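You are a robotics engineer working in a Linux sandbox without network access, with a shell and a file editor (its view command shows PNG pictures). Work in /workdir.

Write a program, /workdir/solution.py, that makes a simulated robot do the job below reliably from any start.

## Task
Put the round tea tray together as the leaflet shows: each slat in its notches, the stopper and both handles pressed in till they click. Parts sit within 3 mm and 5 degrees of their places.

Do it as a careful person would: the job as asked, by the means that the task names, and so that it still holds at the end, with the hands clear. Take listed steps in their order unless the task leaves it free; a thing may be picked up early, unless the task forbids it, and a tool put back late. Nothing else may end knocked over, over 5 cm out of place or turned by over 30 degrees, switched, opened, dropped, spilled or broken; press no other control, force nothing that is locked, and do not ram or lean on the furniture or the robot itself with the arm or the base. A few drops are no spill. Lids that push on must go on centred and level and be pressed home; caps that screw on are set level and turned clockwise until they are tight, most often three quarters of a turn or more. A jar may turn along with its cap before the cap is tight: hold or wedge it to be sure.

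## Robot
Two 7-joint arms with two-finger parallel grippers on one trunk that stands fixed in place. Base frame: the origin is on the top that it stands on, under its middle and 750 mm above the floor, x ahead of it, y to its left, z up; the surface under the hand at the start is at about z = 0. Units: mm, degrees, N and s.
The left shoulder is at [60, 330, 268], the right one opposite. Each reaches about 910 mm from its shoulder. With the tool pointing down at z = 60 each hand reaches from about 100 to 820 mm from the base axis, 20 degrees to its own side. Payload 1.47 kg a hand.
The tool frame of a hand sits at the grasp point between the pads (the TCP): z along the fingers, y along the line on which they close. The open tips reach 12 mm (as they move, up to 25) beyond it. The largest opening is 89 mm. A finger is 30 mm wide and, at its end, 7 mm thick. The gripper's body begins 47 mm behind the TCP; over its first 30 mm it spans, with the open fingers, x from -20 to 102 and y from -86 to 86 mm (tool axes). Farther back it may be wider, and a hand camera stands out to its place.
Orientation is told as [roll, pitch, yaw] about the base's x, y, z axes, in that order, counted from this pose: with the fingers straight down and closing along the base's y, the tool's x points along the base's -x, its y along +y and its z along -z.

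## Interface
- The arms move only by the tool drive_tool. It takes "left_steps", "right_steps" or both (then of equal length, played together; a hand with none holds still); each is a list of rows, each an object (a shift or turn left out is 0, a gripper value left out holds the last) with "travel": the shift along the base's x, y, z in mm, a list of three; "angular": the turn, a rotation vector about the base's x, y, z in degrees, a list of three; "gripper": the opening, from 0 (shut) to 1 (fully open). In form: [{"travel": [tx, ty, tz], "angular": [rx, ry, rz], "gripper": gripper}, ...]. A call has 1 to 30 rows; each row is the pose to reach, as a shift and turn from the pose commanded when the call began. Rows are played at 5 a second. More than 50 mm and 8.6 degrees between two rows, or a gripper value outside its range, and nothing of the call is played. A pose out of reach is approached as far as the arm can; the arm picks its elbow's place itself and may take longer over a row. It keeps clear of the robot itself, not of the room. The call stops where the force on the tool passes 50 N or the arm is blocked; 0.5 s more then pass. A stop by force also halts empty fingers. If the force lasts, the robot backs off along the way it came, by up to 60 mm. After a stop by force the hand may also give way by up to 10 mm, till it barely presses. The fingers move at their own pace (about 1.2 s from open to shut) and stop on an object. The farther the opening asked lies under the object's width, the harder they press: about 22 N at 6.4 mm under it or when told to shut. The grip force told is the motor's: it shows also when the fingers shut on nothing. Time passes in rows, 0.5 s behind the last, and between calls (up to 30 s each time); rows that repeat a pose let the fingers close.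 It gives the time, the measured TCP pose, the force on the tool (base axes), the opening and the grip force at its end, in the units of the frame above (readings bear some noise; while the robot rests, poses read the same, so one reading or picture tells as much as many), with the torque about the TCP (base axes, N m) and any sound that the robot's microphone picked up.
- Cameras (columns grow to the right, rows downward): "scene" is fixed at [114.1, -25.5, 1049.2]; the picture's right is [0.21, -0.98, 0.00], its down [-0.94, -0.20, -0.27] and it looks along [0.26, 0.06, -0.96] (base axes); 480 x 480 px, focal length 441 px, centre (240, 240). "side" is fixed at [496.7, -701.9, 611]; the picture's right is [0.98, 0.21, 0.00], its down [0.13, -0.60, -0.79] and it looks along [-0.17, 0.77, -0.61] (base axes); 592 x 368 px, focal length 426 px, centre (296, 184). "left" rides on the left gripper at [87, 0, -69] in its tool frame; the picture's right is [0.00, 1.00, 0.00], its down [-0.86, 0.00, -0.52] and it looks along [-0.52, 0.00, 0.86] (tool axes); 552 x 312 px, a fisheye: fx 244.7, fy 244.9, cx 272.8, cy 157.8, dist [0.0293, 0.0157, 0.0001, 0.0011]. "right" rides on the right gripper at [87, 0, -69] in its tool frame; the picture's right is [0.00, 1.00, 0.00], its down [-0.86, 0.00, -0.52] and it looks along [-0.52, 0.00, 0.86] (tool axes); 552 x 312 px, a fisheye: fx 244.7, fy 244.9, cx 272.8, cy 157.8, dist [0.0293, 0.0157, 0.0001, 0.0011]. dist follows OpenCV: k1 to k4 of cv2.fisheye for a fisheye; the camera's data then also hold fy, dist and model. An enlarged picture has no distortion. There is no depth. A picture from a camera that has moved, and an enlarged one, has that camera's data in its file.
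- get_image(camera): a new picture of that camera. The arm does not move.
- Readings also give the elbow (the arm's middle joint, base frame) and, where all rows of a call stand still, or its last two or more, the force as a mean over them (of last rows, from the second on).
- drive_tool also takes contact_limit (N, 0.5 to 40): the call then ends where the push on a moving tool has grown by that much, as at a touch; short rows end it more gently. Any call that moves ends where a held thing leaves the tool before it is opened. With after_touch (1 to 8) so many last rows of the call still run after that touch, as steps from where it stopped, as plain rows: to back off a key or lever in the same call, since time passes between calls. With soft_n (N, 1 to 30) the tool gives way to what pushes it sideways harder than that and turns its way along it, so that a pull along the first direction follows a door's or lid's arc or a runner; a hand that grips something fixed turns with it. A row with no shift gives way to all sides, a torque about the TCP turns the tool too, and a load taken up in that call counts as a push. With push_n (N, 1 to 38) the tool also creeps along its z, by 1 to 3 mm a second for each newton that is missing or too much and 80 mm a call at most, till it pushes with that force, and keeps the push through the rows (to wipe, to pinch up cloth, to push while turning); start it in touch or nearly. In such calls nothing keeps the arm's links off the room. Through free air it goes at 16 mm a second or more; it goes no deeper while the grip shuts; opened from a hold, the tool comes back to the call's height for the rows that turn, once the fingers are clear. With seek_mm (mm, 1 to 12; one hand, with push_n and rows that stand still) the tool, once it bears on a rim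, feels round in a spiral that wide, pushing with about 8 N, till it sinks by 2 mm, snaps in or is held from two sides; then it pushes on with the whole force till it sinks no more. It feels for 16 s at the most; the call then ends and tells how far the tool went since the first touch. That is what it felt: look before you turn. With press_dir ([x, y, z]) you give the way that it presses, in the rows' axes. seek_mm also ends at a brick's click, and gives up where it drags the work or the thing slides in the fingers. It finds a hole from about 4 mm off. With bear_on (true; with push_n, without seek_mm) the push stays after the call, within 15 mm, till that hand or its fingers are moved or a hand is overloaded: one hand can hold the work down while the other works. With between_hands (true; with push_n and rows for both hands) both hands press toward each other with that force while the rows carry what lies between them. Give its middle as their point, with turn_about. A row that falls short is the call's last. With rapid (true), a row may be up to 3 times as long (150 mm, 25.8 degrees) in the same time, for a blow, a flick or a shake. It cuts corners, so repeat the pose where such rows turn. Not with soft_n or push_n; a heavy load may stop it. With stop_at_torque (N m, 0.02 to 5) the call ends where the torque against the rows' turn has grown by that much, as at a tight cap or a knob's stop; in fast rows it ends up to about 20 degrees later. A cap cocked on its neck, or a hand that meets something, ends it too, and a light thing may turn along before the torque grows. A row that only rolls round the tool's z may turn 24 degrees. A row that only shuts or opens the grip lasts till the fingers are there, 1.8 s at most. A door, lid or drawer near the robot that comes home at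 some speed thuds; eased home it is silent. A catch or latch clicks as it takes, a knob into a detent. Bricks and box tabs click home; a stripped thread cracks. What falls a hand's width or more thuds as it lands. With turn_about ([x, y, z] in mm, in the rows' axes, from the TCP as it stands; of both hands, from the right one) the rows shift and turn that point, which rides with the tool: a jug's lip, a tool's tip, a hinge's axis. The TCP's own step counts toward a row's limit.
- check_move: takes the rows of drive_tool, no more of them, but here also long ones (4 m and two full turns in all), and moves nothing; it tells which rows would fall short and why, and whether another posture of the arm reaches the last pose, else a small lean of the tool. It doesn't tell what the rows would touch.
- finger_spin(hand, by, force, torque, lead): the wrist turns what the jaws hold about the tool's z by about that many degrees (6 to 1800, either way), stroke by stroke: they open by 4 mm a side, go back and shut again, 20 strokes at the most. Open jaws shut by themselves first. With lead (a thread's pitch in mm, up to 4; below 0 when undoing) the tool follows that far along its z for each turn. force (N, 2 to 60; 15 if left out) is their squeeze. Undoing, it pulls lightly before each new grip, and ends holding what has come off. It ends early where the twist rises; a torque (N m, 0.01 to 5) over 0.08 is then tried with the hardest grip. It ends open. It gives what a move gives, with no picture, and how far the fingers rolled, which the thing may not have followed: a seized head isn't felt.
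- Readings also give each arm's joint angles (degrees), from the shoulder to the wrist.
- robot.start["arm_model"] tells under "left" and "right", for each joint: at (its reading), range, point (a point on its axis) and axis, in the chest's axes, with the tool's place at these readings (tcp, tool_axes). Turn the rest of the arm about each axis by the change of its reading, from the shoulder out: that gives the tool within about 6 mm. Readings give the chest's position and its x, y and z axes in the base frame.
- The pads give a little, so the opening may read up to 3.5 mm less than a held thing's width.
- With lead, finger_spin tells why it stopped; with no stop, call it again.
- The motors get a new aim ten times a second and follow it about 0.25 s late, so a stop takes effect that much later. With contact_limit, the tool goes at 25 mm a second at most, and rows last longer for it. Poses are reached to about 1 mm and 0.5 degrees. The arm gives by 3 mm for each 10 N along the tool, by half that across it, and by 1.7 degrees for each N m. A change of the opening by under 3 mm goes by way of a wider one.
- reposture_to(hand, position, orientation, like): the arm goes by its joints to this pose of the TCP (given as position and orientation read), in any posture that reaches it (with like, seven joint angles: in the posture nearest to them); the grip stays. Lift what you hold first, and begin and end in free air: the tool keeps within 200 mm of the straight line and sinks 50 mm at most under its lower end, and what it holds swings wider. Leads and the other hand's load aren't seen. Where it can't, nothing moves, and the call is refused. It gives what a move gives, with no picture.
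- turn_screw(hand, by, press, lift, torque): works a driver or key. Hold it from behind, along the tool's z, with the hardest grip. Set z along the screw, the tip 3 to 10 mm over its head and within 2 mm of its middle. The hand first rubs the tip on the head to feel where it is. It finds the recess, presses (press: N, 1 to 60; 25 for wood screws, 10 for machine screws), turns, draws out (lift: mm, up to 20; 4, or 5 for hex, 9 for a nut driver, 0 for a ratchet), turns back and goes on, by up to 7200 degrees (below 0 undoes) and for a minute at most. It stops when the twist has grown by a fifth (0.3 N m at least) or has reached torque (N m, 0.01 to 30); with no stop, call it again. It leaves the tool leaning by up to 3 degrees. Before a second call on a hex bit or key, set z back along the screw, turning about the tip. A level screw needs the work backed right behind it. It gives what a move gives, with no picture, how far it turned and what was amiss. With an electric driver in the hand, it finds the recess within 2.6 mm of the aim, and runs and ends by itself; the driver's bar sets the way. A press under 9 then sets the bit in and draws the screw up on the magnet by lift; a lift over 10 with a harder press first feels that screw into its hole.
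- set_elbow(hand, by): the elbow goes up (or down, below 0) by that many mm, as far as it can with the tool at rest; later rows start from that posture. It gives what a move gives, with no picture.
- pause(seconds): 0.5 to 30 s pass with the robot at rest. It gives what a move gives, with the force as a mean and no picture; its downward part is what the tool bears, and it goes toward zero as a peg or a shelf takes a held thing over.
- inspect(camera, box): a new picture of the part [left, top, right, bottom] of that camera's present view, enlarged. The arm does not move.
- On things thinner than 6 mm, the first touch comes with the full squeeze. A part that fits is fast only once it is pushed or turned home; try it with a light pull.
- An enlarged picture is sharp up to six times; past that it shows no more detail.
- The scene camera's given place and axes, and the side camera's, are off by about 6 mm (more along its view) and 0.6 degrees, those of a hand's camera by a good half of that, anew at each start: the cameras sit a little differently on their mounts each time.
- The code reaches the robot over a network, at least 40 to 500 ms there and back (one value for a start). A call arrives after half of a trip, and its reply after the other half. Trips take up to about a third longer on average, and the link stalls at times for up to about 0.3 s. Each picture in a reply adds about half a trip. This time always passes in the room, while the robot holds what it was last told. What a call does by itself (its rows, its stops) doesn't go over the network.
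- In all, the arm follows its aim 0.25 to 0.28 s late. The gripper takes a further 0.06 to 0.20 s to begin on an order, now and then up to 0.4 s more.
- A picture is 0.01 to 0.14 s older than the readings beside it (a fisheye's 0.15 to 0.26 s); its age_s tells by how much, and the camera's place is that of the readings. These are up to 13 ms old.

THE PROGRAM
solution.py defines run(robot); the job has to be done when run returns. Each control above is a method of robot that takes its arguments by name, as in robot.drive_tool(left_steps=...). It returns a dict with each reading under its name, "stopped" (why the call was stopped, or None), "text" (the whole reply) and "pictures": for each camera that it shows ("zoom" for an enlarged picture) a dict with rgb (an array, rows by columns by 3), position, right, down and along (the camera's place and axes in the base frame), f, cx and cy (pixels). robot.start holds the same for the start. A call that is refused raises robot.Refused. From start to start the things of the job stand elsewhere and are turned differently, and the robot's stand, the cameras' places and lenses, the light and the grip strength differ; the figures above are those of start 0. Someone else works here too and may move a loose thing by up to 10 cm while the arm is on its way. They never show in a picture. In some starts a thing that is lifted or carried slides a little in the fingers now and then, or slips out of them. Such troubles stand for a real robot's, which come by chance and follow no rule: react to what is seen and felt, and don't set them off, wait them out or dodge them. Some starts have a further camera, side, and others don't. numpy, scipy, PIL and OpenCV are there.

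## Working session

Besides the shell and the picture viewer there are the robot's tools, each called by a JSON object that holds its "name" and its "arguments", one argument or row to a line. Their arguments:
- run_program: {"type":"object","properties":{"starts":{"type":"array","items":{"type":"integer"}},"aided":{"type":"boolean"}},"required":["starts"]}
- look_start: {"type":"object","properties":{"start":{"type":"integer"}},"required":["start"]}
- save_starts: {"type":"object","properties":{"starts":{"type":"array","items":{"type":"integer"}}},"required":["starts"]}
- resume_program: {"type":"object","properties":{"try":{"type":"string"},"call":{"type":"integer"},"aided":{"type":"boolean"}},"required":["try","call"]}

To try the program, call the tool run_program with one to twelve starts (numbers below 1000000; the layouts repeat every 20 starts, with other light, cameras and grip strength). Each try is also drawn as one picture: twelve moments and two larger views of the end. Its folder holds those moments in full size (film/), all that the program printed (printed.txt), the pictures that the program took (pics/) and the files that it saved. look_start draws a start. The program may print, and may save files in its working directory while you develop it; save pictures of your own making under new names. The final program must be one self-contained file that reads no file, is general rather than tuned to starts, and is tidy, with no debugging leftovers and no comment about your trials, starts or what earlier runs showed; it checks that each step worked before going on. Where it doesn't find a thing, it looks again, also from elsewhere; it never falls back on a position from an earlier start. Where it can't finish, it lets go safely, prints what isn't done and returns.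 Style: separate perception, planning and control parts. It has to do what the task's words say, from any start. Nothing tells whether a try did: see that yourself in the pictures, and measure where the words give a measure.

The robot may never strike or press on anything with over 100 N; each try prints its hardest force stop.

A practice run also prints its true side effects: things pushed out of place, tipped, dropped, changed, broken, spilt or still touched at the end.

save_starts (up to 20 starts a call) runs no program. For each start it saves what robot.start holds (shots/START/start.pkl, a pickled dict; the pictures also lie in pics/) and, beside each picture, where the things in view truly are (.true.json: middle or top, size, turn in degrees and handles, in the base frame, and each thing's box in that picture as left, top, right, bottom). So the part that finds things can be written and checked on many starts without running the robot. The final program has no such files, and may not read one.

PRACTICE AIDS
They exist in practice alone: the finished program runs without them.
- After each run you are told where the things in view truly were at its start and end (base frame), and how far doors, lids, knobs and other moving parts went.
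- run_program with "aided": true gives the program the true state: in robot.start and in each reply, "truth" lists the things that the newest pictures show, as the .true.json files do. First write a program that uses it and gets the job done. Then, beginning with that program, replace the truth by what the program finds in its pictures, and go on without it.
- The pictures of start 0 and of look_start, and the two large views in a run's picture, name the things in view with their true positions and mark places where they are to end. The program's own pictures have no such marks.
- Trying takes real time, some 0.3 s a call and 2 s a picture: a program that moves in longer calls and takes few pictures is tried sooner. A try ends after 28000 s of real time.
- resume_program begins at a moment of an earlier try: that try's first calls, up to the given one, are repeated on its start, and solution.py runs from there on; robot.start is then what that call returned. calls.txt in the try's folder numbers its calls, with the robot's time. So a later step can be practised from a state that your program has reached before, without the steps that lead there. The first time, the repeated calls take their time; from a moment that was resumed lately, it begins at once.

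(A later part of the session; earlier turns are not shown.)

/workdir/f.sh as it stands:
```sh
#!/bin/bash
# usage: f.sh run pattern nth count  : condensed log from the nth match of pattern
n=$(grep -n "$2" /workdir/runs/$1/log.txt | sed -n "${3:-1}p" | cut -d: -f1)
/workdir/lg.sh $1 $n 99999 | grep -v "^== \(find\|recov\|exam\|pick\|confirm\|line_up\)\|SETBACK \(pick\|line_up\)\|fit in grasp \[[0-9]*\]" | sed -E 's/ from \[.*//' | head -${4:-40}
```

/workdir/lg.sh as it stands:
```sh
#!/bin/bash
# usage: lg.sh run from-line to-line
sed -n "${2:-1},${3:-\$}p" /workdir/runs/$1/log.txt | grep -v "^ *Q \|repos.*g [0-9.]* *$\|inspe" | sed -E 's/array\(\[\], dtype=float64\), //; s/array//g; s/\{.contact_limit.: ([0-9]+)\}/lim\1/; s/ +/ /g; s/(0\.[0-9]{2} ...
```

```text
truly, at the start (base frame, mm): longest dark slat middle [267.0, 280.0, 20.0], turned 0.0 degrees; long pale slat middle [266.0, 214.0, 20.0], turned 167.0 degrees; long pale slat middle [267.0, 338.0, 20.0], turned 0.0 degrees; short dark slat middle [321.0, 399.0, 17.0], turned -148.0 degrees; short dark slat middle [267.0, 309.0, 20.0], turned 0.0 degrees; short pale slat middle [510.0, 231.0, 7.0], turned 164.0 degrees; short pale slat middle [444.0, 372.0, 7.0], turned 178.0 degrees; notched bearer middle [247.0, -109.0, 20.0], turned 1.0 degrees; notched bearer middle [210.0, -175.0, 18.0], turned 0.0 degrees; brass handle middle [352.0, -198.0, 10.0], turned 10.0 degrees; brass handle middle [154.0, -309.0, 22.0], turned 47.0 degrees; red drain stopper middle [157.0, -239.0, 19.0], turned 8.0 degrees; kettle lid middle [456.0, -122.0, 207.0], turned to 80.0 degrees (shut 0.0, open 80.0); kettle lid button middle [452.0, -145.0, 148.0], slid to -0.0 (shut 0.0, open 3.0); mobile phone middle [263.0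, 429.0, 5.0], turned -84.0 degrees; slat board middle [312.0, 280.0, 7.0], turned -90.0 degrees
truly, at the end (base frame, mm): longest dark slat middle [252.0, 53.0, 35.0], turned -90.0 degrees; long pale slat middle [229.0, 53.0, 35.0], turned -90.0 degrees; long pale slat middle [274.0, 53.0, 35.0], turned -90.0 degrees; short dark slat middle [205.0, 51.0, 35.0], turned 91.0 degrees; short dark slat middle [297.0, 53.0, 35.0], turned 90.0 degrees; short pale slat middle [321.0, 54.0, 35.0], turned -89.0 degrees; short pale slat middle [182.0, 53.0, 35.0], turned 90.0 degrees; notched bearer middle [251.0, 78.0, 22.0], turned 0.0 degrees; notched bearer middle [252.0, 26.0, 22.0], turned -179.0 degrees; brass handle middle [250.0, 159.0, 55.0], turned -90.0 degrees; brass handle middle [252.0, -53.0, 55.0], turned 91.0 degrees; red drain stopper middle [251.0, 53.0, 15.0], turned -51.0 degrees; kettle lid middle [456.0, -122.0, 207.0], turned to 80.0 degrees (shut 0.0, open 80.0); kettle lid button middle [452.0, -145.0, 148.0], slid to -0.0 (shut 0.0, open 3.0); slat board middle [316.0, 293.0, 7.0], turned -94.0 degrees; cleaning cloth middle [345.0, -411.0, 5.0]
truly, parts that move: kettle lid turns from 0 (shut) to 80 (open) degrees: 80 at the start, 80 to 80 on the way, 80 at the end; kettle lid button slides from 0 (shut) to 3 (open) mm: -0 at the start, -0 to -0 on the way, -0 at the end; kettle switch turns from 0 (shut) to 14 (open) degrees: 0 at the start, 0 to 0 on the way, 0 at the end; earbud case lid turns from 0 (shut) to 100 (open) degrees: -0 at the start, -0 to -0 on the way, -0 at the end
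inject 0 transit
stopper: it slipped out of the fingers
stopper: it cannot be fitted from this grip
inject 1 over
bearer: it slipped out of the fingers
bearer: it did not go in
bearer: it did not go in
bearer: it did not go in
inject 3 transit
longest dark slat: it slipped out of the fingers
inject 5 transit
long pale slat: it slipped out of the fingers
inject 6 lift
short dark slat: it slipped out of the fingers
handle: it is caught on something
handle: it cannot be fitted from this grip
The tray is put together.
leant: 0 calls 907 real 2308 cpu 92

start 903: the program ran to its end; ended at 1100 s after 643 calls; force stops 0; side effects: none; picture: runs/032_start903/film.png
truly, at the start (base frame, mm): longest dark slat middle [484.0, 262.0, 7.0], turned 87.0 degrees; long pale slat middle [267.0, 172.0, 20.0], turned 0.0 degrees; long pale slat middle [226.0, 319.0, 13.0], turned 13.0 degrees; short dark slat middle [267.0, 201.0, 20.0], turned 0.0 degrees; short dark slat middle [267.0, 259.0, 20.0], turned 0.0 degrees; short pale slat middle [417.0, 191.0, 18.0], turned -148.0 degrees; short pale slat middle [403.0, 296.0, 15.0], turned 179.0 degrees; notched bearer middle [258.0, -164.0, 20.0], turned 1.0 degrees; notched bearer middle [259.0, -200.0, 20.0], turned 1.0 degrees; brass handle middle [300.0, -241.0, 31.0], turned -89.0 degrees; brass handle middle [318.0, -272.0, 30.0], turned -87.0 degrees; red drain stopper middle [151.0, -248.0, 11.0], turned -159.0 degrees; kettle lid middle [456.0, -172.0, 207.0], turned to 80.0 degrees (shut 0.0, open 80.0); bottle cap middle [650.0, 473.0, 174.0], turned -52.0 degrees; kettle lid button middle [452.0, -195.0, 148.0], slid to -0.0 (shut 0.0, open 3.0); earbud case lid middle [382.0, 446.0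, 20.0], turned to -0.0 degrees (shut 0.0, open 100.0)
truly, at the end (base frame, mm): longest dark slat middle [251.0, 0.0, 35.0], turned 91.0 degrees; long pale slat middle [274.0, -1.0, 35.0], turned -89.0 degrees; long pale slat middle [228.0, 1.0, 35.0], turned -89.0 degrees; short dark slat middle [296.0, -1.0, 35.0], turned -89.0 degrees; short dark slat middle [205.0, 1.0, 35.0], turned -89.0 degrees; short pale slat middle [181.0, -1.0, 35.0], turned 91.0 degrees; short pale slat middle [320.0, 1.0, 35.0], turned 91.0 degrees; notched bearer middle [250.0, 26.0, 22.0], turned 0.0 degrees; notched bearer middle [251.0, -26.0, 22.0], turned 0.0 degrees; brass handle middle [252.0, -106.0, 55.0], turned 90.0 degrees; brass handle middle [251.0, 106.0, 55.0], turned -90.0 degrees; red drain stopper middle [252.0, 0.0, 15.0], turned -42.0 degrees; kettle lid middle [456.0, -172.0, 207.0], turned to 80.0 degrees (shut 0.0, open 80.0); kettle lid button middle [452.0, -195.0, 148.0], slid to -0.0 (shut 0.0, open 3.0); mobile phone middle [263.0, 379.0, 5.0], turned -84.0 degrees; earbud case lid middle [382.0, 446.0, 20.0], turned to -0.0 degrees (shut 0.0, open 100.0)
truly, parts that move: kettle lid turns from 0 (shut) to 80 (open) degrees: 80 at the start, 80 to 80 on the way, 80 at the end; kettle lid button slides from 0 (shut) to 3 (open) mm: -0 at the start, -0 to -0 on the way, -0 at the end; earbud case lid turns from 0 (shut) to 100 (open) degrees: -0 at the start, -0 to -0 on the way, -0 at the end; kettle switch turns from 0 (shut) to 14 (open) degrees: 0 at the start, 0 to 0 on the way, 0 at the end
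inject 5 lift
long pale slat: it slipped out of the fingers
inject 6 transit
short dark slat: it slipped out of the fingers
inject 8 lift
short pale slat: it slipped out of the fingers
inject 9 transit
short pale slat: it slipped out of the fingers
inject 11 transit
handle: it slipped out of the fingers
The tray is put together.
leant: 0 calls 643 real 1722 cpu 57

start 907: the program ran to its end; ended at 1326 s after 813 calls; force stops 0; side effects: none; picture: runs/032_start907/film.png
truly, at the start (base frame, mm): longest dark slat middle [317.0, 330.0, 20.0], turned 0.0 degrees; long pale slat middle [183.0, 312.0, 7.0], turned -97.0 degrees; long pale slat middle [317.0, 388.0, 20.0], turned 0.0 degrees; short dark slat middle [210.0, 448.0, 7.0], turned -2.0 degrees; short dark slat middle [317.0, 359.0, 20.0], turned 0.0 degrees; short pale slat middle [494.0, 362.0, 19.0], turned -157.0 degrees; short pale slat middle [519.0, 300.0, 15.0], turned -172.0 degrees; notched bearer middle [250.0, -41.0, 12.0], turned -1.0 degrees; notched bearer middle [317.0, -118.0, 20.0], turned 4.0 degrees; brass handle middle [222.0, -205.0, 9.0], turned -148.0 degrees; brass handle middle [391.0, -194.0, 30.0], turned 97.0 degrees; red drain stopper middle [305.0, -194.0, 19.0], turned -53.0 degrees; kettle lid middle [506.0, -72.0, 207.0], turned to 80.0 degrees (shut 0.0, open 80.0); kettle lid button middle [502.0, -95.0, 148.0], slid to -0.0 (shut 0.0, open 3.0); stoneware cup middle [469.0, 87.0, 35.0], turned 111.0 degrees; electric kettle middle [511.0, -40.0, 74.0], turned -99.0 degrees
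truly, at the end (base frame, mm): longest dark slat middle [301.0, 100.0, 35.0], turned -89.0 degrees; long pale slat middle [324.0, 100.0, 35.0], turned 91.0 degrees; long pale slat middle [278.0, 100.0, 35.0], turned -89.0 degrees; short dark slat middle [255.0, 99.0, 35.0], turned -89.0 degrees; short dark slat middle [347.0, 100.0, 35.0], turned -89.0 degrees; short pale slat middle [232.0, 100.0, 35.0], turned -89.0 degrees; short pale slat middle [369.0, 100.0, 35.0], turned 91.0 degrees; notched bearer middle [301.0, 74.0, 22.0], turned 0.0 degrees; notched bearer middle [300.0, 126.0, 22.0], turned 0.0 degrees; brass handle middle [301.0, 206.0, 55.0], turned -90.0 degrees; brass handle middle [314.0, -6.0, 64.0], turned 91.0 degrees; red drain stopper middle [302.0, 100.0, 15.0], turned -25.0 degrees; slat board middle [362.0, 330.0, 7.0], turned -90.0 degrees; cleaning cloth middle [395.0, -361.0, 5.0]; kettle lid middle [506.0, -72.0, 207.0], turned to 80.0 degrees (shut 0.0, open 80.0); kettle lid button middle [502.0, -95.0, 148.0], slid to -0.0 (shut 0.0, open 3.0)
truly, parts that move: kettle lid turns from 0 (shut) to 80 (open) degrees: 80 at the start, 80 to 80 on the way, 80 at the end; kettle lid button slides from 0 (shut) to 3 (open) mm: -0 at the start, -0 to -0 on the way, -0 at the end; kettle switch turns from 0 (shut) to 14 (open) degrees: 0 at the start, 0 to 0 on the way, 0 at the end; earbud case lid turns from 0 (shut) to 100 (open) degrees: -0 at the start, -0 to -0 on the way, -0 at the end
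inject 1 lift
bearer: it slipped out of the fingers
inject 2 lift
bearer: it slipped out of the fingers
long pale slat: the fingers met something on the way down
inject 7 transit
short dark slat: it slipped out of the fingers
inject 9 transit
short pale slat: it slipped out of the fingers
inject 11 over
handle: it slipped out of the fingers
handle: it was not found
handle: it was not found
handle: it was not found
Not fitted: handle
leant: 0 calls 812 real 2172 cpu 117

start 901: the program ran to its end; ended at 1488 s after 901 calls; force stops 0; side effects: none; picture: runs/032_start901/film.png
truly, at the start (base frame, mm): longest dark slat middle [317.0, 230.0, 20.0], turned 0.0 degrees; long pale slat middle [439.0, 324.0, 7.0], turned 1.0 degrees; long pale slat middle [317.0, 288.0, 20.0], turned 0.0 degrees; short dark slat middle [317.0, 201.0, 20.0], turned 0.0 degrees; short dark slat middle [319.0, 164.0, 20.0], turned 7.0 degrees; short pale slat middle [276.0, 383.0, 17.0], turned -15.0 degrees; short pale slat middle [553.0, 203.0, 7.0], turned 70.0 degrees; notched bearer middle [416.0, -227.0, 12.0], turned 90.0 degrees; notched bearer middle [302.0, -206.0, 20.0], turned 0.0 degrees; brass handle middle [342.0, -248.0, 31.0], turned -90.0 degrees; brass handle middle [195.0, -355.0, 22.0], turned -132.0 degrees; red drain stopper middle [167.0, -210.0, 9.0], turned 61.0 degrees; kettle lid middle [506.0, -172.0, 207.0], turned to 80.0 degrees (shut 0.0, open 80.0); kettle lid button middle [502.0, -195.0, 148.0], slid to -0.0 (shut 0.0, open 3.0); electric kettle middle [511.0, -140.0, 74.0], turned -99.0 degrees; stoneware cup middle [468.0, -13.0, 35.0], turned 111.0 degrees
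truly, at the end (base frame, mm): longest dark slat middle [301.0, 0.0, 35.0], turned -90.0 degrees; long pale slat middle [279.0, 0.0, 35.0], turned -90.0 degrees; long pale slat middle [324.0, -1.0, 35.0], turned -90.0 degrees; short dark slat middle [348.0, 0.0, 35.0], turned -90.0 degrees; short dark slat middle [256.0, -1.0, 35.0], turned -90.0 degrees; short pale slat middle [370.0, 0.0, 35.0], turned -91.0 degrees; short pale slat middle [232.0, -1.0, 35.0], turned -90.0 degrees; notched bearer middle [301.0, 26.0, 22.0], turned 0.0 degrees; notched bearer middle [301.0, -26.0, 22.0], turned 0.0 degrees; brass handle middle [336.0, -102.0, 27.0], turned -77.0 degrees; brass handle middle [302.0, 106.0, 55.0], turned -90.0 degrees; red drain stopper middle [302.0, 0.0, 15.0], turned 45.0 degrees; kettle lid middle [506.0, -172.0, 207.0], turned to 80.0 degrees (shut 0.0, open 80.0); kettle lid button middle [502.0, -195.0, 148.0], slid to -0.0 (shut 0.0, open 3.0); mobile phone middle [293.0, 407.0, 5.0], turned -78.0 degrees; bearer board middle [301.0, -232.0, 9.0], turned -90.0 degrees
truly, parts that move: kettle lid turns from 0 (shut) to 80 (open) degrees: 80 at the start, 80 to 80 on the way, 80 at the end; kettle lid button slides from 0 (shut) to 3 (open) mm: -0 at the start, -0 to -0 on the way, -0 at the end; earbud case lid turns from 0 (shut) to 100 (open) degrees: -0 at the start, -0 to -0 on the way, -0 at the end; kettle switch turns from 0 (shut) to 14 (open) degrees: 0 at the start, 0 to 0 on the way, 0 at the end
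inject 3 transit
longest dark slat: it slipped out of the fingers
inject 6 lift
short dark slat: it slipped out of the fingers
inject 7 transit
short dark slat: it slipped out of the fingers
short dark slat: it lay too close to something to be gripped
inject 8 over
short pale slat: it slipped out of the fingers
inject 11 over
handle: it slipped out of the fingers
handle: it was not found
handle: it was not found
handle: it was not found
Not fitted: handle
leant: 0 calls 901 real 2221 cpu 111

start 911: the program ran to its end; ended at 467 s after 271 calls; force stops 0; side effects: none; picture: runs/032_start911/film.png
truly, at the start (base frame, mm): longest dark slat middle [304.0, 240.0, 20.0], turned -2.0 degrees; long pale slat middle [302.0, 182.0, 20.0], turned -2.0 degrees; long pale slat middle [232.0, 360.0, 17.0], turned 51.0 degrees; short dark slat middle [422.0, 321.0, 13.0], turned 167.0 degrees; short dark slat middle [323.0, 341.0, 17.0], turned -84.0 degrees; short pale slat middle [434.0, 235.0, 20.0], turned -92.0 degrees; short pale slat middle [497.0, 205.0, 15.0], turned -157.0 degrees; notched bearer middle [283.0, -167.0, 20.0], turned -4.0 degrees; notched bearer middle [281.0, -203.0, 20.0], turned -4.0 degrees; brass handle middle [220.0, -391.0, 22.0], turned 80.0 degrees; brass handle middle [450.0, -260.0, 22.0], turned 81.0 degrees; red drain stopper middle [334.0, -342.0, 9.0], turned 1.0 degrees; kettle lid middle [506.0, -172.0, 207.0], turned to 80.0 degrees (shut 0.0, open 80.0); kettle lid button middle [502.0, -195.0, 148.0], slid to -0.0 (shut 0.0, open 3.0); electric kettle middle [511.0, -140.0, 74.0], turned -99.0 degrees; stoneware cup middle [468.0, -13.0, 35.0], turned 111.0 degrees
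truly, at the end (base frame, mm): longest dark slat middle [304.0, 240.0, 20.0], turned -2.0 degrees; long pale slat middle [302.0, 182.0, 20.0], turned -2.0 degrees; long pale slat middle [232.0, 360.0, 17.0], turned 51.0 degrees; short dark slat middle [422.0, 321.0, 13.0], turned 167.0 degrees; short dark slat middle [323.0, 341.0, 17.0], turned -84.0 degrees; short pale slat middle [434.0, 235.0, 20.0], turned -92.0 degrees; short pale slat middle [497.0, 205.0, 15.0], turned -157.0 degrees; notched bearer middle [285.0, -168.0, 20.0], turned -4.0 degrees; notched bearer middle [290.0, -204.0, 20.0], turned -4.0 degrees; brass handle middle [220.0, -391.0, 22.0], turned 80.0 degrees; brass handle middle [450.0, -260.0, 22.0], turned 81.0 degrees; red drain stopper middle [302.0, 0.0, 15.0], turned -121.0 degrees; kettle lid middle [506.0, -172.0, 207.0], turned to 80.0 degrees (shut 0.0, open 80.0); kettle lid button middle [502.0, -195.0, 148.0], slid to -0.0 (shut 0.0, open 3.0); mobile phone middle [305.0, 389.0, 5.0], turned -86.0 degrees; slat board middle [349.0, 238.0, 7.0], turned -92.0 degrees
truly, parts that move: kettle lid turns from 0 (shut) to 80 (open) degrees: 80 at the start, 80 to 80 on the way, 80 at the end; kettle lid button slides from 0 (shut) to 3 (open) mm: -0 at the start, -0 to -0 on the way, -0 at the end; earbud case lid turns from 0 (shut) to 100 (open) degrees: -0 at the start, -0 to -0 on the way, -0 at the end; kettle switch turns from 0 (shut) to 14 (open) degrees: 0 at the start, 0 to 0 on the way, 0 at the end; top desk drawer slides from 0 (shut) to 360 (open) mm: 0 at the start, 0 to 0 on the way, 0 at the end
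inject 0 transit
stopper: it slipped out of the fingers
stopper: it lay too close to something to be gripped
stopper: it lay too close to something to be gripped
stopper: it lay too close to something to be gripped
stopper: it lay too close to something to be gripped
stopper: it lay too close to something to be gripped
stopper: it lay too close to something to be gripped
stopper: it lay too close to something to be gripped
stopper: it lay too close to something to be gripped
stopper: it lay too close to something to be gripped
stopper: it lay too close to something to be gripped
stopper: it lay too close to something to be gripped
stopper: it lay too close to something to be gripped
stopper: it lay too close to something to be gripped
stopper: it lay too close to something to be gripped
stopper: it slipped out of the fingers
Not fitted: stopper, bearer, bearer, longest dark slat, long pale slat, long pale slat, short dark slat, short dark slat, short pale slat, short pale slat, handle, handle
leant: 0 calls 271 real 659 cpu 37

start 900: the program ran to its end; ended at 1436 s after 897 calls; force stops 0; side effects: none; picture: runs/032_start900/film.png
truly, at the start (base frame, mm): longest dark slat middle [288.0, 245.0, 20.0], turned 0.0 degrees; long pale slat middle [251.0, 392.0, 17.0], turned 133.0 degrees; long pale slat middle [288.0, 303.0, 20.0], turned 0.0 degrees; short dark slat middle [289.0, 216.0, 20.0], turned 0.0 degrees; short dark slat middle [288.0, 274.0, 20.0], turned 0.0 degrees; short pale slat middle [454.0, 243.0, 15.0], turned -15.0 degrees; short pale slat middle [560.0, 239.0, 7.0], turned -78.0 degrees; notched bearer middle [287.0, -140.0, 12.0], turned -179.0 degrees; notched bearer middle [302.0, -206.0, 20.0], turned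 0.0 degrees; brass handle middle [487.0, -295.0, 22.0], turned -26.0 degrees; brass handle middle [198.0, -299.0, 22.0], turned -156.0 degrees; red drain stopper middle [338.0, -294.0, 19.0], turned -90.0 degrees; kettle lid middle [506.0, -172.0, 207.0], turned to 80.0 degrees (shut 0.0, open 80.0); kettle lid button middle [502.0, -195.0, 148.0], slid to -0.0 (shut 0.0, open 3.0); electric kettle middle [511.0, -140.0, 74.0], turned -99.0 degrees; stoneware cup middle [469.0, -13.0, 35.0], turned 111.0 degrees
truly, at the end (base frame, mm): longest dark slat middle [300.0, -1.0, 35.0], turned -91.0 degrees; long pale slat middle [277.0, 0.0, 35.0], turned 90.0 degrees; long pale slat middle [323.0, -1.0, 35.0], turned -90.0 degrees; short dark slat middle [255.0, -1.0, 35.0], turned -90.0 degrees; short dark slat middle [346.0, -1.0, 35.0], turned -90.0 degrees; short pale slat middle [369.0, -1.0, 35.0], turned -91.0 degrees; short pale slat middle [231.0, 0.0, 35.0], turned 90.0 degrees; notched bearer middle [300.0, -27.0, 22.0], turned 180.0 degrees; notched bearer middle [300.0, 25.0, 22.0], turned 0.0 degrees; brass handle middle [302.0, 105.0, 55.0], turned 90.0 degrees; brass handle middle [291.0, -142.0, 28.0], turned 156.0 degrees; red drain stopper middle [301.0, -1.0, 15.0], turned -31.0 degrees; kettle lid middle [506.0, -172.0, 207.0], turned to 80.0 degrees (shut 0.0, open 80.0); kettle lid button middle [502.0, -195.0, 148.0], slid to -0.0 (shut 0.0, open 3.0); mobile phone middle [283.0, 394.0, 5.0], turned -84.0 degrees; slat board middle [333.0, 245.0, 7.0], turned -90.0 degrees
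truly, parts that move: kettle lid turns from 0 (shut) to 80 (open) degrees: 80 at the start, 80 to 80 on the way, 80 at the end; kettle lid button slides from 0 (shut) to 3 (open) mm: -0 at the start, -0 to -0 on the way, -0 at the end; earbud case lid turns from 0 (shut) to 100 (open) degrees: -0 at the start, -0 to -0 on the way, -0 at the end; kettle switch turns from 0 (shut) to 14 (open) degrees: 0 at the start, 0 to 0 on the way, 0 at the end; top desk drawer slides from 0 (shut) to 360 (open) mm: 0 at the start, 0 to 0 on the way, 0 at the end
inject 0 lift
stopper: it slipped out of the fingers
inject 5 lift
long pale slat: it slipped out of the fingers
inject 8 transit
short pale slat: it slipped out of the fingers
short pale slat: it lay too close to something to be gripped
short pale slat: it lay too close to something to be gripped
short pale slat: it lay too close to something to be gripped
short pale slat: it lay too close to something to be gripped
short pale slat: it lay too close to something to be gripped
short pale slat: it lay too close to something to be gripped
inject 10 lift
handle: it slipped out of the fingers
inject 11 transit
handle: it slipped out of the fingers
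handle: it was not found
handle: it was not found
handle: it was not found
Not fitted: handle
leant: 0 calls 897 real 2303 cpu 101

start 906: the program ran to its end; ended at 1573 s after 802 calls; force stops 0; side effects: none; picture: runs/032_start906/film.png
truly, at the start (base frame, mm): longest dark slat middle [337.0, 333.0, 20.0], turned 0.0 degrees; long pale slat middle [288.0, 490.0, 17.0], turned -164.0 degrees; long pale slat middle [338.0, 391.0, 20.0], turned 0.0 degrees; short dark slat middle [248.0, 288.0, 17.0], turned -9.0 degrees; short dark slat middle [337.0, 362.0, 20.0], turned 0.0 degrees; short pale slat middle [456.0, 357.0, 20.0], turned 75.0 degrees; short pale slat middle [561.0, 323.0, 12.0], turned 180.0 degrees; notched bearer middle [300.0, -40.0, 4.0], turned 0.0 degrees; notched bearer middle [207.0, -239.0, 12.0], turned 178.0 degrees; brass handle middle [407.0, -73.0, 22.0], turned 4.0 degrees; brass handle middle [455.0, -187.0, 22.0], turned 48.0 degrees; red drain stopper middle [222.0, -161.0, 19.0], turned -135.0 degrees; kettle lid middle [506.0, -72.0, 207.0], turned to 80.0 degrees (shut 0.0, open 80.0); kettle lid button middle [502.0, -95.0, 148.0], slid to -0.0 (shut 0.0, open 3.0); stoneware cup middle [469.0, 87.0, 35.0], turned 111.0 degrees; electric kettle middle [511.0, -40.0, 74.0], turned -99.0 degrees
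truly, at the end (base frame, mm): longest dark slat middle [301.0, 100.0, 35.0], turned -90.0 degrees; long pale slat middle [324.0, 100.0, 35.0], turned 91.0 degrees; long pale slat middle [278.0, 100.0, 35.0], turned -90.0 degrees; short dark slat middle [346.0, 101.0, 35.0], turned -90.0 degrees; short dark slat middle [255.0, 100.0, 35.0], turned -90.0 degrees; short pale slat middle [370.0, 100.0, 35.0], turned 90.0 degrees; short pale slat middle [232.0, 101.0, 35.0], turned -89.0 degrees; notched bearer middle [301.0, 127.0, 22.0], turned -180.0 degrees; notched bearer middle [301.0, 75.0, 22.0], turned 0.0 degrees; brass handle middle [302.0, -5.0, 55.0], turned -89.0 degrees; brass handle middle [302.0, 207.0, 55.0], turned 90.0 degrees; red drain stopper middle [302.0, 101.0, 15.0], turned -9.0 degrees; slat board middle [382.0, 333.0, 7.0], turned -90.0 degrees; cleaning cloth middle [395.0, -361.0, 5.0]; kettle lid middle [506.0, -72.0, 207.0], turned to 80.0 degrees (shut 0.0, open 80.0); kettle lid button middle [502.0, -95.0, 148.0], slid to -0.0 (shut 0.0, open 3.0)
truly, parts that move: kettle lid turns from 0 (shut) to 80 (open) degrees: 80 at the start, 80 to 80 on the way, 80 at the end; kettle lid button slides from 0 (shut) to 3 (open) mm: -0 at the start, -0 to -0 on the way, -0 at the end; kettle switch turns from 0 (shut) to 14 (open) degrees: 0 at the start, 0 to 0 on the way, 0 at the end; earbud case lid turns from 0 (shut) to 100 (open) degrees: -0 at the start, -0 to -0 on the way, -0 at the end
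inject 0 over
stopper: it slipped out of the fingers
stopper: the fingers met something on the way down
stopper: it lay too close to something to be gripped
bearer: the fingers met something on the way down
bearer: the fingers met something on the way down
bearer: it lay too close to something to be gripped
inject 2 over
bearer: it slipped out of the fingers
bearer: it has moved
inject 4 transit
long pale slat: it slipped out of the fingers
inject 7 transit
short dark slat: it slipped out of the fingers
inject 8 transit
short pale slat: it slipped out of the fingers
The tray is put together.
leant: 0 calls 802 real 2275 cpu 87

start 915: the program ran to its end; ended at 1618 s after 994 calls; force stops 0; side effects: none; picture: runs/032_start915/film.png
truly, at the start (base frame, mm): longest dark slat middle [317.0, 180.0, 20.0], turned 0.0 degrees; long pale slat middle [248.0, 111.0, 18.0], turned 21.0 degrees; long pale slat middle [221.0, 290.0, 13.0], turned 124.0 degrees; short dark slat middle [375.0, 301.0, 18.0], turned -107.0 degrees; short dark slat middle [317.0, 209.0, 20.0], turned 0.0 degrees; short pale slat middle [548.0, 184.0, 7.0], turned 93.0 degrees; short pale slat middle [446.0, 268.0, 14.0], turned 115.0 degrees; notched bearer middle [296.0, -203.0, 20.0], turned -2.0 degrees; notched bearer middle [295.0, -239.0, 20.0], turned -2.0 degrees; brass handle middle [302.0, -279.0, 30.0], turned -73.0 degrees; brass handle middle [184.0, -276.0, 10.0], turned -180.0 degrees; red drain stopper middle [435.0, -321.0, 11.0], turned 117.0 degrees; kettle lid middle [506.0, -222.0, 207.0], turned to 80.0 degrees (shut 0.0, open 80.0); earbud case lid middle [432.0, 396.0, 20.0], turned to -0.0 degrees (shut 0.0, open 100.0); kettle lid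 button middle [502.0, -245.0, 148.0], slid to -0.0 (shut 0.0, open 3.0); earbud case middle [432.0, 396.0, 7.0], turned -66.0 degrees
truly, at the end (base frame, mm): longest dark slat middle [302.0, -51.0, 35.0], turned -90.0 degrees; long pale slat middle [325.0, -51.0, 35.0], turned -90.0 degrees; long pale slat middle [279.0, -48.0, 35.0], turned 90.0 degrees; short dark slat middle [255.0, -50.0, 35.0], turned 90.0 degrees; short dark slat middle [347.0, -51.0, 35.0], turned -90.0 degrees; short pale slat middle [233.0, -51.0, 35.0], turned 89.0 degrees; short pale slat middle [370.0, -49.0, 35.0], turned 90.0 degrees; notched bearer middle [302.0, -23.0, 22.0], turned 0.0 degrees; notched bearer middle [302.0, -76.0, 22.0], turned 0.0 degrees; brass handle middle [271.0, 80.0, 22.0], turned 111.0 degrees; brass handle middle [302.0, 56.0, 56.0], turned -90.0 degrees; red drain stopper middle [302.0, -50.0, 15.0], turned -165.0 degrees; kettle lid middle [506.0, -222.0, 207.0], turned to 80.0 degrees (shut 0.0, open 80.0); kettle lid button middle [502.0, -245.0, 148.0], slid to -0.0 (shut 0.0, open 3.0); mobile phone middle [313.0, 329.0, 5.0], turned -84.0 degrees; bearer board middle [294.0, -265.0, 9.0], turned -92.0 degrees
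truly, parts that move: kettle lid turns from 0 (shut) to 80 (open) degrees: 80 at the start, 80 to 80 on the way, 80 at the end; earbud case lid turns from 0 (shut) to 100 (open) degrees: -0 at the start, -0 to -0 on the way, -0 at the end; kettle lid button slides from 0 (shut) to 3 (open) mm: -0 at the start, -0 to -0 on the way, -0 at the end; kettle switch turns from 0 (shut) to 14 (open) degrees: 0 at the start, 0 to 0 on the way, 0 at the end
inject 4 over
long pale slat: it slipped out of the fingers
long pale slat: it sits otherwise in the fingers than planned
inject 5 lift
long pale slat: it slipped out of the fingers
inject 8 transit
short pale slat: it slipped out of the fingers
inject 10 over
handle: it slipped out of the fingers
handle: it cannot be fitted from this grip
handle: the fingers met something on the way down
handle: it lay too close to something to be gripped
handle: it lay too close to something to be gripped
handle: it lay too close to something to be gripped
handle: it lay too close to something to be gripped
handle: it lay too close to something to be gripped
handle: it lay too close to something to be gripped
handle: it lay too close to something to be gripped
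handle: the fingers met something on the way down
handle: it lay too close to something to be gripped
handle: it lay too close to something to be gripped
handle: it lay too close to something to be gripped
handle: it lay too close to something to be gripped
handle: it lay too close to something to be gripped
handle: it was not found
Not fitted: handle
leant: 0 calls 994 real 2459 cpu 131

start 913: the program ran to its end; ended at 201 s after 139 calls; force stops 0; side effects: tray bung is still touched; picture: runs/032_start913/film.png
truly, at the start (base frame, mm): longest dark slat middle [162.0, 182.0, 15.0], turned 179.0 degrees; long pale slat middle [267.0, 122.0, 20.0], turned 0.0 degrees; long pale slat middle [327.0, 299.0, 7.0], turned -176.0 degrees; short dark slat middle [248.0, 368.0, 17.0], turned 22.0 degrees; short dark slat middle [267.0, 209.0, 20.0], turned 0.0 degrees; short pale slat middle [485.0, 183.0, 7.0], turned 103.0 degrees; short pale slat middle [364.0, 178.0, 15.0], turned -95.0 degrees; notched bearer middle [213.0, -186.0, 9.0], turned -14.0 degrees; notched bearer middle [160.0, -412.0, 17.0], turned 86.0 degrees; brass handle middle [422.0, -336.0, 22.0], turned 9.0 degrees; brass handle middle [328.0, -359.0, 27.0], turned 37.0 degrees; red drain stopper middle [285.0, -285.0, 19.0], turned 121.0 degrees; kettle lid middle [456.0, -222.0, 207.0], turned to 80.0 degrees (shut 0.0, open 80.0); earbud case lid middle [382.0, 396.0, 20.0], turned to -0.0 degrees (shut 0.0, open 100.0); kettle lid button middle [452.0, -245.0, 148.0], slid to -0.0 (shut 0.0, open 3.0); earbud case middle [382.0, 396.0, 7.0], turned -66.0 degrees
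truly, at the end (base frame, mm): longest dark slat middle [162.0, 182.0, 15.0], turned 179.0 degrees; long pale slat middle [267.0, 122.0, 20.0], turned 0.0 degrees; long pale slat middle [327.0, 299.0, 7.0], turned -176.0 degrees; short dark slat middle [248.0, 368.0, 17.0], turned 22.0 degrees; short dark slat middle [267.0, 209.0, 20.0], turned 0.0 degrees; short pale slat middle [485.0, 183.0, 7.0], turned 103.0 degrees; short pale slat middle [364.0, 178.0, 15.0], turned -95.0 degrees; notched bearer middle [213.0, -186.0, 9.0], turned -14.0 degrees; notched bearer middle [160.0, -412.0, 17.0], turned 86.0 degrees; brass handle middle [422.0, -336.0, 22.0], turned 9.0 degrees; brass handle middle [328.0, -359.0, 27.0], turned 37.0 degrees; red drain stopper middle [318.0, -330.0, 312.0], turned -47.0 degrees; kettle lid middle [456.0, -222.0, 207.0], turned to 80.0 degrees (shut 0.0, open 80.0); kettle lid button middle [452.0, -245.0, 148.0], slid to -0.0 (shut 0.0, open 3.0); earbud case lid middle [382.0, 396.0, 20.0], turned to -0.0 degrees (shut 0.0, open 100.0); bearer board middle [252.0, -282.0, 9.0], turned -90.0 degrees
truly, parts that move: kettle lid turns from 0 (shut) to 80 (open) degrees: 80 at the start, 80 to 80 on the way, 80 at the end; earbud case lid turns from 0 (shut) to 100 (open) degrees: -0 at the start, -0 to -0 on the way, -0 at the end; kettle lid button slides from 0 (shut) to 3 (open) mm: -0 at the start, -0 to -0 on the way, -0 at the end; kettle switch turns from 0 (shut) to 14 (open) degrees: 0 at the start, 0 to 0 on the way, 0 at the end
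inject 0 lift
stopper: it slipped out of the fingers
stopper: the fingers met something on the way down
stopper: it cannot be fitted from this grip
stopper: it cannot be fitted from this grip
stopper: it cannot be fitted from this grip
stopper: it cannot be fitted from this grip
stopper: it cannot be fitted from this grip
stopper: it cannot be fitted from this grip
stopper: it cannot be fitted from this grip
stopper: it cannot be fitted from this grip
stopper: it cannot be fitted from this grip
stopper: it cannot be fitted from this grip
stopper: it cannot be fitted from this grip
stopper: it cannot be fitted from this grip
stopper: it cannot be fitted from this grip
stopper: it cannot be fitted from this grip
Not fitted: stopper, bearer, bearer, longest dark slat, long pale slat, long pale slat, short dark slat, short dark slat, short pale slat, short pale slat, handle, handle
leant: 0 calls 139 real 292 cpu 33
```

```bash
cd /workdir; ./f.sh 032_start913 "INJECT" 1 75; cat dev/rv.py | head -80
```

```text
 INJECT stopper lift [284.5 -285.3 76.2] yaw -0.5 pitch 0.9 roll -0.1
 #78 r (2, 0.28) -> [284.6, -285.4, 100.5] F [0.0, 0.1, -0.4] o 25.8 
 TRUE red drain stopper [280. -266. 17.] -139.0 100
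 #79 r (2, 0.0) -> [284.6, -285.4, 100.4] F [0.3, -0.7, -0.7] o 0.0 
 #80 r (2, 0.0) -> [284.6, -285.4, 100.4] F [0.0, -0.8, -0.5] o 0.0 
== survey
 spot_parts [83, 85, 87, 90, 92, 94] long pale slat [326.6 298.9 3.4] yaw 3.7 pitch -0.5 roll 93.2 s 0.89 l 611
 spot_parts [83, 85, 87, 90, 92, 94] short dark slat [265.9 207.6 17.3] yaw 0.2 pitch 0.2 roll -1.7 s 0.89 l 549
 spot_parts [83, 85, 87, 90, 92, 94] long pale slat [266.5 121.1 19.1] yaw 0.3 pitch 0.1 roll 1.1 s 0.76 l 536
 spot_parts [83, 85, 87, 90, 92, 94] longest dark slat [161.8 180.8 13.9] yaw 178.8 pitch -5.0 roll 0.6 s 0.65 l 489
 spot_parts [83, 85, 87, 90, 92, 94] bearer [213. -188.8 12.5] yaw 166.4 pitch -2.6 roll 94.3 s 0.62 l 639
 spot_parts [83, 85, 87, 90, 92, 94] short dark slat [245.8 368. 16.9] yaw 24.4 pitch -4.1 roll -1.4 s 0.59 l 481
 spot_parts [83, 85, 87, 90, 92, 94] short pale slat [485.9 181.8 5.4] yaw 103.9 pitch 4.8 roll -1.3 s 0.91 l 430
 spot_parts [83, 85, 87, 90, 92, 94] short pale slat [363.3 177.3 14.2] yaw 84.8 pitch 0.2 roll 88.7 s 0.73 l 459
 spot_parts [83, 85, 87, 90, 92, 94] stopper [279. -266.1 15.5] yaw -177.1 pitch 1.4 roll 54.1 s 0.65 l 83
 spot_parts [83, 85, 87, 90, 92, 94] handle [421.5 -337.7 16.5] yaw 98.3 pitch -0.5 roll -0.2 s 0.72 l 272
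 spot_parts [83, 85, 87, 90, 92, 94] handle [327.8 -362.4 23.7] yaw 129.5 pitch 13.7 roll 0.2 s 0.66 l 275
 m_part [97, 99] stopper [279.4 -265.4 17.1] yaw 55.8 pitch 74.9 roll -132.5 s 0.80 l 74
 #100 r (2, 0.31) -> [273.8, -260.2, 100.5] F [0.7, -0.1, 0.3] o 27.8 
 #102 check r (4, [-8.4, -12.4, -55.7]) -> [294.2, -262.4, 94.1] F [-0.2, -0.4, 0.1] o 27.8 {'every row is in reach': ''}
== grasp right T [286. -275.5 38.8] yaw -75.7 pitch 10.1 roll 168.8 grip (19, 0.0, [19.8, 0., -15.]) stopper[279.4 -265.4 17.1]
 fit in grasp [97, 99, 103] stopper [279.7 -265.5 17.1] yaw 44.2 pitch 69.9 roll -121.2 s 0.82 l 73
 #104 r (6, [-6.2, -9.4, -42.1]) lim5 -> [288.3, -271.8, 52.7] F [0.0, 0.5, 0.0] o 27.8 
 #105 r (11, [-2., -3., -13.5]) lim3 -> [287.8, -273.1, 46.1] F [-0.7, -0.5, 0.9] o 27.8 row 7 : TOUCH 
 #106 r (8, [-0.3, -0.5, -2.1]) -> [288.5, -273.1, 45.6] F [-0.6, 1.6, 4.0] T [0.12, -0.02, -0.02] o 27.8 
 SETBACK grasp Setback the fingers met something on the way down
 #107 r (2, 0.35) -> [288.7, -273.0, 45.1] F [-0.3, 0.6, 3.9] o 31.2 
 #108 r (9, [8.8, 12.9, 57.9]) lim8 -> [294.8, -261.7, 102.4] F [0.6, -0.2, -0.1] o 30.9 
 #109 r (2, [0., 0., 1.]) lim8 -> [295.7, -261.7, 103.0] F [0.1, -0.2, -0.9] o 30.9 
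 m_part [111, 113] stopper [280.4 -265.5 17.5] yaw 54.6 pitch 75.2 roll -131.5 s 0.83 l 74
 #114 r (2, 0.31) -> [274.1, -259.7, 102.2] F [-0.8, -0.3, 0.1] o 27.8 
 #117 check r (5, [5.8, 45.6, -57.2]) -> [269.4, -320.8, 98.5] F [-0.4, -1.0, 0.1] o 27.8 {'every row is in reach': ''}
== grasp right T [275.2 -275.4 41.] yaw -60.2 pitch -32.7 roll -157.9 grip (19, 6.0625, [19.9, -11.5, -12.3]) stopper[280.4 -265.5 17.5]
 fit in grasp [111, 113, 118] stopper [279.9 -265.5 16.6] yaw 58.7 pitch 76.2 roll -135.2 s 0.86 l 71
 #119 r (7, [4.2, 36.9, -47.1]) lim5 -> [274.1, -283.9, 51.9] F [-0.2, 0.6, -0.2] o 27.8 
 #120 r (11, [1.1, 8.7, -10.9]) lim3 -> [274.9, -275.8, 41.7] F [-0.7, 1.2, 0.1] o 27.8 row 11 : TOUCH 
 #121 r (2, 0.0) -> [275.0, -275.8, 41.7] F [-0.7, -0.7, 0.2] o 18.8 
 #122 r (8, [0., 0., 9.]) lim8 -> [274.5, -275.7, 50.7] F [-0.3, -0.9, -0.3] o 18.8 
 TRUE red drain stopper [280. -265. 26.] -135.0 101
 #123 r (7, [0., 0., 47.4]) lim8 -> [274.1, -276.2, 97.4] F [-0.2, 0.8, 0.3] o 18.8 
 TRUE red drain stopper [280. -266. 73.] -136.0 101
== pass_over right stopper[0. 0. 15.]
 SETBACK pass_over Misheld it cannot be fitted from this grip
 #124 r (2, [0., 0., 1.]) lim8 -> [274.3, -276.3, 99.3] F [0.2, 0.0, 0.3] o 18.8 
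== put_down right
== pass_over right stopper[0. 0. 15.]
 SETBACK pass_over Misheld it cannot be fitted from this grip
 #125 r (2, [0., 0., 1.]) lim8 -> [274.0, -276.3, 100.0] F [0.4, 0.2, -0.9] o 18.8 
== put_down right
== pass_over right stopper[0. 0. 15.]
 SETBACK pass_over Misheld it cannot be fitted from this grip
 #126 r (2, [0., 0., 1.]) lim8 -> [275.2, -275.8, 101.2] F [0.5, 0.1, -0.6] o 18.8 
== put_down right
== pass_over right stopper[0. 0. 15.]
 SETBACK pass_over Misheld it cannot be fitted from this grip
 #127 r (2, [0., 0., 1.]) lim8 -> [274.8, -275.8, 102.6] F [-0.1, -0.3, -0.1] o 18.8 
== put_down right
== pass_over right stopper[0. 0. 15.]
 SETBACK pass_over Misheld it cannot be fitted from this grip
 #128 r (2, [0., 0., 1.]) lim8 -> [275.1, -275.7, 103.3] F [-0.1, 0.1, -0.5] o 18.8 
== put_down right
== pass_over right stopper[0. 0. 15.]
 SETBACK pass_over Misheld it cannot be fitted from this grip
 #129 r (2, [0., 0., 1.]) lim8 -> [275.0, -275.7, 104.4] F [-0.6, 0.0, -1.1] o 18.8 
== put_down right
== pass_over right stopper[0. 0. 15.]
 SETBACK pass_over Misheld it cannot be fitted from this grip
 #130 r (2, [0., 0., 1.]) lim8 -> [275.0, -275.7, 105.3] F [-0.4, 0.2, 0.0] o 18.8 
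== put_down right
== pass_over right stopper[0. 0. 15.]
 SETBACK pass_over Misheld it cannot be fitted from this grip
 #131 r (2, [0., 0., 1.]) lim8 -> [275.1, -275.9, 106.3] F [-0.2, 1.5, 0.5] o 18.8 
== put_down right
== pass_over right stopper[0. 0. 15.]
 SETBACK pass_over Misheld it cannot be fitted from this grip
from env import *
def runview(run,n):
    raw,T,side,err,shields,tool,held=pickle.load(open(f'/workdir/runs/{run}/v/{n}.pkl','rb'))
    h=FakeHand(side); h.camera_error=err
    p=dict(raw); p['rgb']=cv2.imdecode(raw['rgb'],1)
    v=View(p,T,h,[Boxes(l,t) for l,t in shields]); v.rgb=p['rgb']; v.tool=tool; v.held=held; v.n=n; return v
def fits(run):
    out=[]; f=open(f'/workdir/runs/{run}/fits.pkl','rb')
    try:
        while True: out.append(pickle.load(f))
    except EOFError: return out
def dots(v,px,size=500,cols=None):
    im=np.ascontiguousarray(np.clip(255*(v.rgb[...,::-1]/np.percentile(v.rgb,99.5))**0.7,0,255).astype(np.uint8))
    for k,P in enumerate(px):
        for u in P: cv2.circle(im,tuple(int(round(x*8)) for x in u),9,[(0,0,255),(255,0,0),(0,255,0)][k],-1,cv2.LINE_AA,3)
    s=size/max(im.shape[:2]); im=cv2.resize(im,None,fx=s,fy=s,interpolation=cv2.INTER_AREA); t=np.zeros((size,size,3),np.uint8); t[:im.shape[0],:im.shape[1]]=im[:size,:size]
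    cv2.putText(t,str(v.n),(4,16),0,.5,(0,255,255),1); return t
def mont(ims,n=3,fn='/tmp/a.png'):
    ims=list(ims); ims+=[np.zeros_like(ims[0])]*(-len(ims)%n); cv2.imwrite(fn,np.vstack([np.hstack(ims[k:k+n]) for k in range(0,len(ims),n)]))
def state(run,n):
    d=pickle.load(open(f'/workdir/runs/{run}/state_{n}.pkl','rb')); i=int(run.split('start')[1])%20
    S=layout(i)[2]; arms=[Arm(s,S) for s in('right','left')]; b=Bench(arms,[np.array(S[s+'_joint angles']) for s in('right','left')])
    for k,v in d['bench'].items(): setattr(b,k,v)
    by={p.shape.name:p.shape for p in leaflet()}
    b.loose=[Fit(T,by[n],s) for n,T,s in d['loose']]; b.places=leaflet(); b.fitted=dict(zip(b.places,d['fitted'])); b.bound(); return b,arms
def full_state(run,n):
    b,arms=state(run,n); log=open(f'/workdir/runs/{run}/log.txt').read()
    ov=[runview(run,int(k)) for k in re.search(r'spot_parts \[([\d, ]+)\]',log).group(1).split(',')]
    b.clutter,b.greys=clutter_map(ov),grey_things(ov); return b,arms
def lastfit(run,name,view):
    return [f for f in fits(run) if f[0]==name and view in f[1]][0]
def why(b,arms,f,place,rolls=(0,),limit=40,widths=None,only=(0,1)):
    P=Planner(b,f)
    for arm in [arms[k] for k in only]:
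        ground=P.ground.plus([column(f.T[:2,3],60,max(f.cloud[:,2].min()-1.5,0))],2); k=0
        for T,grip,o in P._holds(arm,f):
            if o<grip.width+8.9 or (widths and grip.width not in widths) or round(gap(T,f.T@grip.T)[1]) not in rolls: continue
            k+=1
            if k>limit: break
            sp,cl=Space(arm,P.air,o),Space(arm,ground,o)
            hover=backed(T,max((64-apply(T,sp.skin)[:,2].min())/-T[2,2],45)); Q=arm.postures(hover)
            ok=sp.posture(hover,4,then=[T,*P.lifting(T,f)]) is not None
            print(round(arm.shoulder[1]),grip.width,round(grip.cost,1),grip.T[:3,3].round(),'z',T[:3,2].round(2),'x',T[:3,0].round(1),'room %.1f'%cl.hand_room(T),'hover %.0f'%sp.hand_room(hover),len(Q),len(Q) and sp.clearances(Q).min(1).max().round(),ok,
                  ok and ('fits' if grip.fits and P.fits_in(arm,place,grip) else 'pass' if any(P.passings(arm,arms[arm is arms[0]],place,inv(grip.T),grip.width)) else '-'))
```

```bash
cd /workdir; ./f.sh 032_start911 "INJECT" 1 70
```

```text
 INJECT stopper transit [309.6 -184.5 102.9] yaw -42.2 pitch 75.3 roll 131.0
 #78 r (2, 0.34) -> [314.5, -173.9, 127.6] F [0.5, 0.2, -0.3] o 30.9 
 TRUE red drain stopper [302. -182. 19.] 59.0 178
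 #79 r (2, 0.0) -> [314.5, -173.9, 127.6] F [-0.2, -0.4, -0.3] o 0.0 
 #80 r (2, 0.0) -> [314.5, -173.9, 127.6] F [-0.6, -1.6, -0.7] o 0.0 
== survey
 spot_parts [82, 84, 86, 89, 91, 93] longest dark slat [303.6 240.2 21.9] yaw 177.9 pitch -0.6 roll -0.1 s 0.94 l 609
 spot_parts [82, 84, 86, 89, 91, 93] long pale slat [301.3 182. 20.6] yaw 178.0 pitch -0.5 roll 2.6 s 0.87 l 592
 spot_parts [82, 84, 86, 89, 91, 93] long pale slat [231.6 361.2 16.3] yaw 51.1 pitch 1.6 roll -0.5 s 0.85 l 477
 spot_parts [82, 84, 86, 89, 91, 93] short dark slat [422.8 322. 12.] yaw 166.9 pitch -5.6 roll -2.9 s 0.80 l 540
 spot_parts [82, 84, 86, 89, 91, 93] bearer [280.6 -203.1 20.6] yaw 175.9 pitch -0.1 roll 0.9 s 0.78 l 709
 spot_parts [82, 84, 86, 89, 91, 93] bearer [283.1 -167.8 20.4] yaw 175.8 pitch -0.1 roll -1.3 s 0.77 l 597
 spot_parts [82, 84, 86, 89, 91, 93] short dark slat [323.8 342.1 20.5] yaw 96.0 pitch 1.4 roll 0.8 s 0.73 l 510
 spot_parts [82, 84, 86, 89, 91, 93] short pale slat [433.6 235.2 21.4] yaw 87.8 pitch 2.6 roll -0.4 s 0.93 l 418
 spot_parts [82, 84, 86, 89, 91, 93] short pale slat [496.6 205. 17.1] yaw 22.8 pitch -2.7 roll -1.2 s 0.90 l 436
 spot_parts [82, 84, 86, 89, 91, 93] stopper [302.3 -184.1 20.6] yaw 107.6 pitch -18.9 roll 33.6 s 0.66 l 89
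 spot_parts [82, 84, 86, 89, 91, 93] handle [219.2 -392.3 21.7] yaw -8.6 pitch -0.8 roll -0.1 s 0.84 l 287
 spot_parts [82, 84, 86, 89, 91, 93] handle [449.7 -260.7 20.6] yaw -9.2 pitch 0.0 roll -0.3 s 0.80 l 242
 m_part [96, 98] stopper [301.8 -182.5 19.8] yaw 10.7 pitch 0.8 roll -177.9 s 0.92 l 52
== make_room stopper[301.8 -182.5 19.8]
== slide stopper[301.8 -182.5 19.8]
== slide stopper[301.8 -182.5 19.8]
== slide stopper[301.8 -182.5 19.8]
== slide stopper[301.8 -182.5 19.8]
== slide stopper[301.8 -182.5 19.8]
 #99 r (2, 0.0) -> [295.7, -180.7, 106.0] F [0.0, -0.1, 0.3] o 0.0 
 #101 check r (3, [-0., 0., -33.]) -> [312.8, -180.0, 90.9] F [-1.1, 0.0, -0.2] o 0.0 {'every row is in reach': ''}
 #102 r (4, [-0., 0., -18.]) lim3 -> [312.6, -181.1, 73.3] F [-1.4, -1.1, 0.1] o 0.0 
 #103 r (18, [0., 0., -20.]) lim3 -> [312.3, -180.5, 56.3] F [-1.3, -0.3, -0.1] o 0.0 row 16 : TOUCH 
 #104 r (12, [-18., 0., 0.]) {'push_n': 4} -> [294.4, -180.4, 56.6] F [-0.9, -0.5, 2.1] o 0.0 
 TRUE red drain stopper [292. -182. 21.] 64.0 136
 #105 r (5, [0., 0., 50.]) -> [293.2, -179.9, 105.6] F [-1.3, 0.2, -1.3] o 0.0 
 TRUE red drain stopper [286. -188. 17.] 79.0 100
 m_part [107, 109] stopper [285.6 -187.6 17.] yaw -1.1 pitch 79.8 roll -169.6 s 0.80 l 72
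== make_room stopper[285.6 -187.6 17.]
== slide stopper[285.6 -187.6 17.]
== slide stopper[285.6 -187.6 17.]
== slide stopper[285.6 -187.6 17.]
 #110 r (2, 0.0) -> [286.0, -178.8, 104.9] F [0.3, 0.7, -1.1] o 0.0 
 #112 check r (3, [0., 0., -37.4]) -> [292.7, -186.5, 87.3] F [0.9, -0.3, 0.2] o 0.0 {'every row is in reach': ''}
 #113 r (4, [0., 0., -22.4]) lim3 -> [292.7, -186.9, 65.3] F [0.9, -1.1, 0.8] o 0.0 
 #114 r (18, [0., 0., -20.]) lim3 -> [292.6, -186.5, 50.8] F [0.0, -0.6, 0.8] o 0.0 row 15 : TOUCH 
 #115 r (12, [18., 0., 0.]) {'push_n': 4} -> [310.9, -186.3, 45.9] F [0.6, -0.9, 2.0] o 0.0 
 #116 r (5, [0., 0., 50.]) -> [310.6, -186.7, 95.7] F [-0.3, -0.3, -0.2] o 0.0 
 m_part [118, 120] stopper [286.3 -189.3 16.8] yaw -0.9 pitch 79.4 roll -166.6 s 0.80 l 67
== make_room stopper[286.3 -189.3 16.8]
== slide stopper[286.3 -189.3 16.8]
== slide stopper[286.3 -189.3 16.8]
== slide stopper[286.3 -189.3 16.8]
 #121 r (2, 0.0) -> [288.0, -184.1, 102.5] F [0.4, -0.1, -0.2] o 0.0 
 #123 check r (3, [0., 0., -37.5]) -> [292.7, -188.1, 87.8] F [0.6, 0.4, -0.1] o 0.0 {'every row is in reach': ''}
 #124 r (4, [0., 0., -22.5]) lim3 -> [293.2, -187.7, 64.6] F [0.3, -0.6, -0.1] o 0.0 
 #125 r (18, [0., 0., -20.]) lim3 -> [293.1, -187.7, 50.7] F [0.8, -0.3, 0.7] o 0.0 row 15 : TOUCH 
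 #126 r (12, [18., 0., 0.]) {'push_n': 4} -> [312.2, -187.2, 46.9] F [0.2, 0.0, 4.5] o 0.0 
 TRUE red drain stopper [290. -189. 19.] 39.0 117
 #127 r (5, [0., 0., 50.]) -> [311.0, -188.6, 95.3] F [0.2, 0.4, -0.8] o 0.0 
 m_part [129, 131] stopper [286.4 -189.1 16.3] yaw -2.0 pitch 80.2 roll -165.6 s 0.79 l 67
== make_room stopper[286.4 -189.1 16.3]
== slide stopper[286.4 -189.1 16.3]
== slide stopper[286.4 -189.1 16.3]
== slide stopper[286.4 -189.1 16.3]
 #132 r (2, 0.0) -> [288.5, -185.7, 102.1] F [-0.2, -0.7, -0.3] o 0.0 
 #134 check r (3, [0., 0., -38.]) -> [293.3, -187.5, 87.9] F [0.3, -0.2, -0.2] o 0.0 {'every row is in reach': ''}
 #135 r (4, [0., 0., -23.]) lim3 -> [293.6, -187.6, 64.5] F [-0.7, 0.3, -0.4] o 0.0 
 #136 r (18, [0., 0., -20.]) lim3 -> [293.1, -187.4, 50.5] F [-0.6, 0.0, 0.6] o 0.0 row 14 : TOUCH 
 #137 r (12, [-18., 0., 0.]) {'push_n': 4} -> [277.0, -187.7, 50.8] F [1.4, 0.1, 4.8] o 0.0 
 TRUE red drain stopper [283. -189. 18.] 135.0 79
 #138 r (5, [0., 0., 50.]) -> [275.9, -188.4, 97.9] F [0.5, -0.6, -0.3] o 0.0 
 m_part [140, 142] stopper [286.1 -189. 17.] yaw -1.8 pitch 79.9 roll -164.6 s 0.81 l 71
== make_room stopper[286.1 -189. 17.]
```

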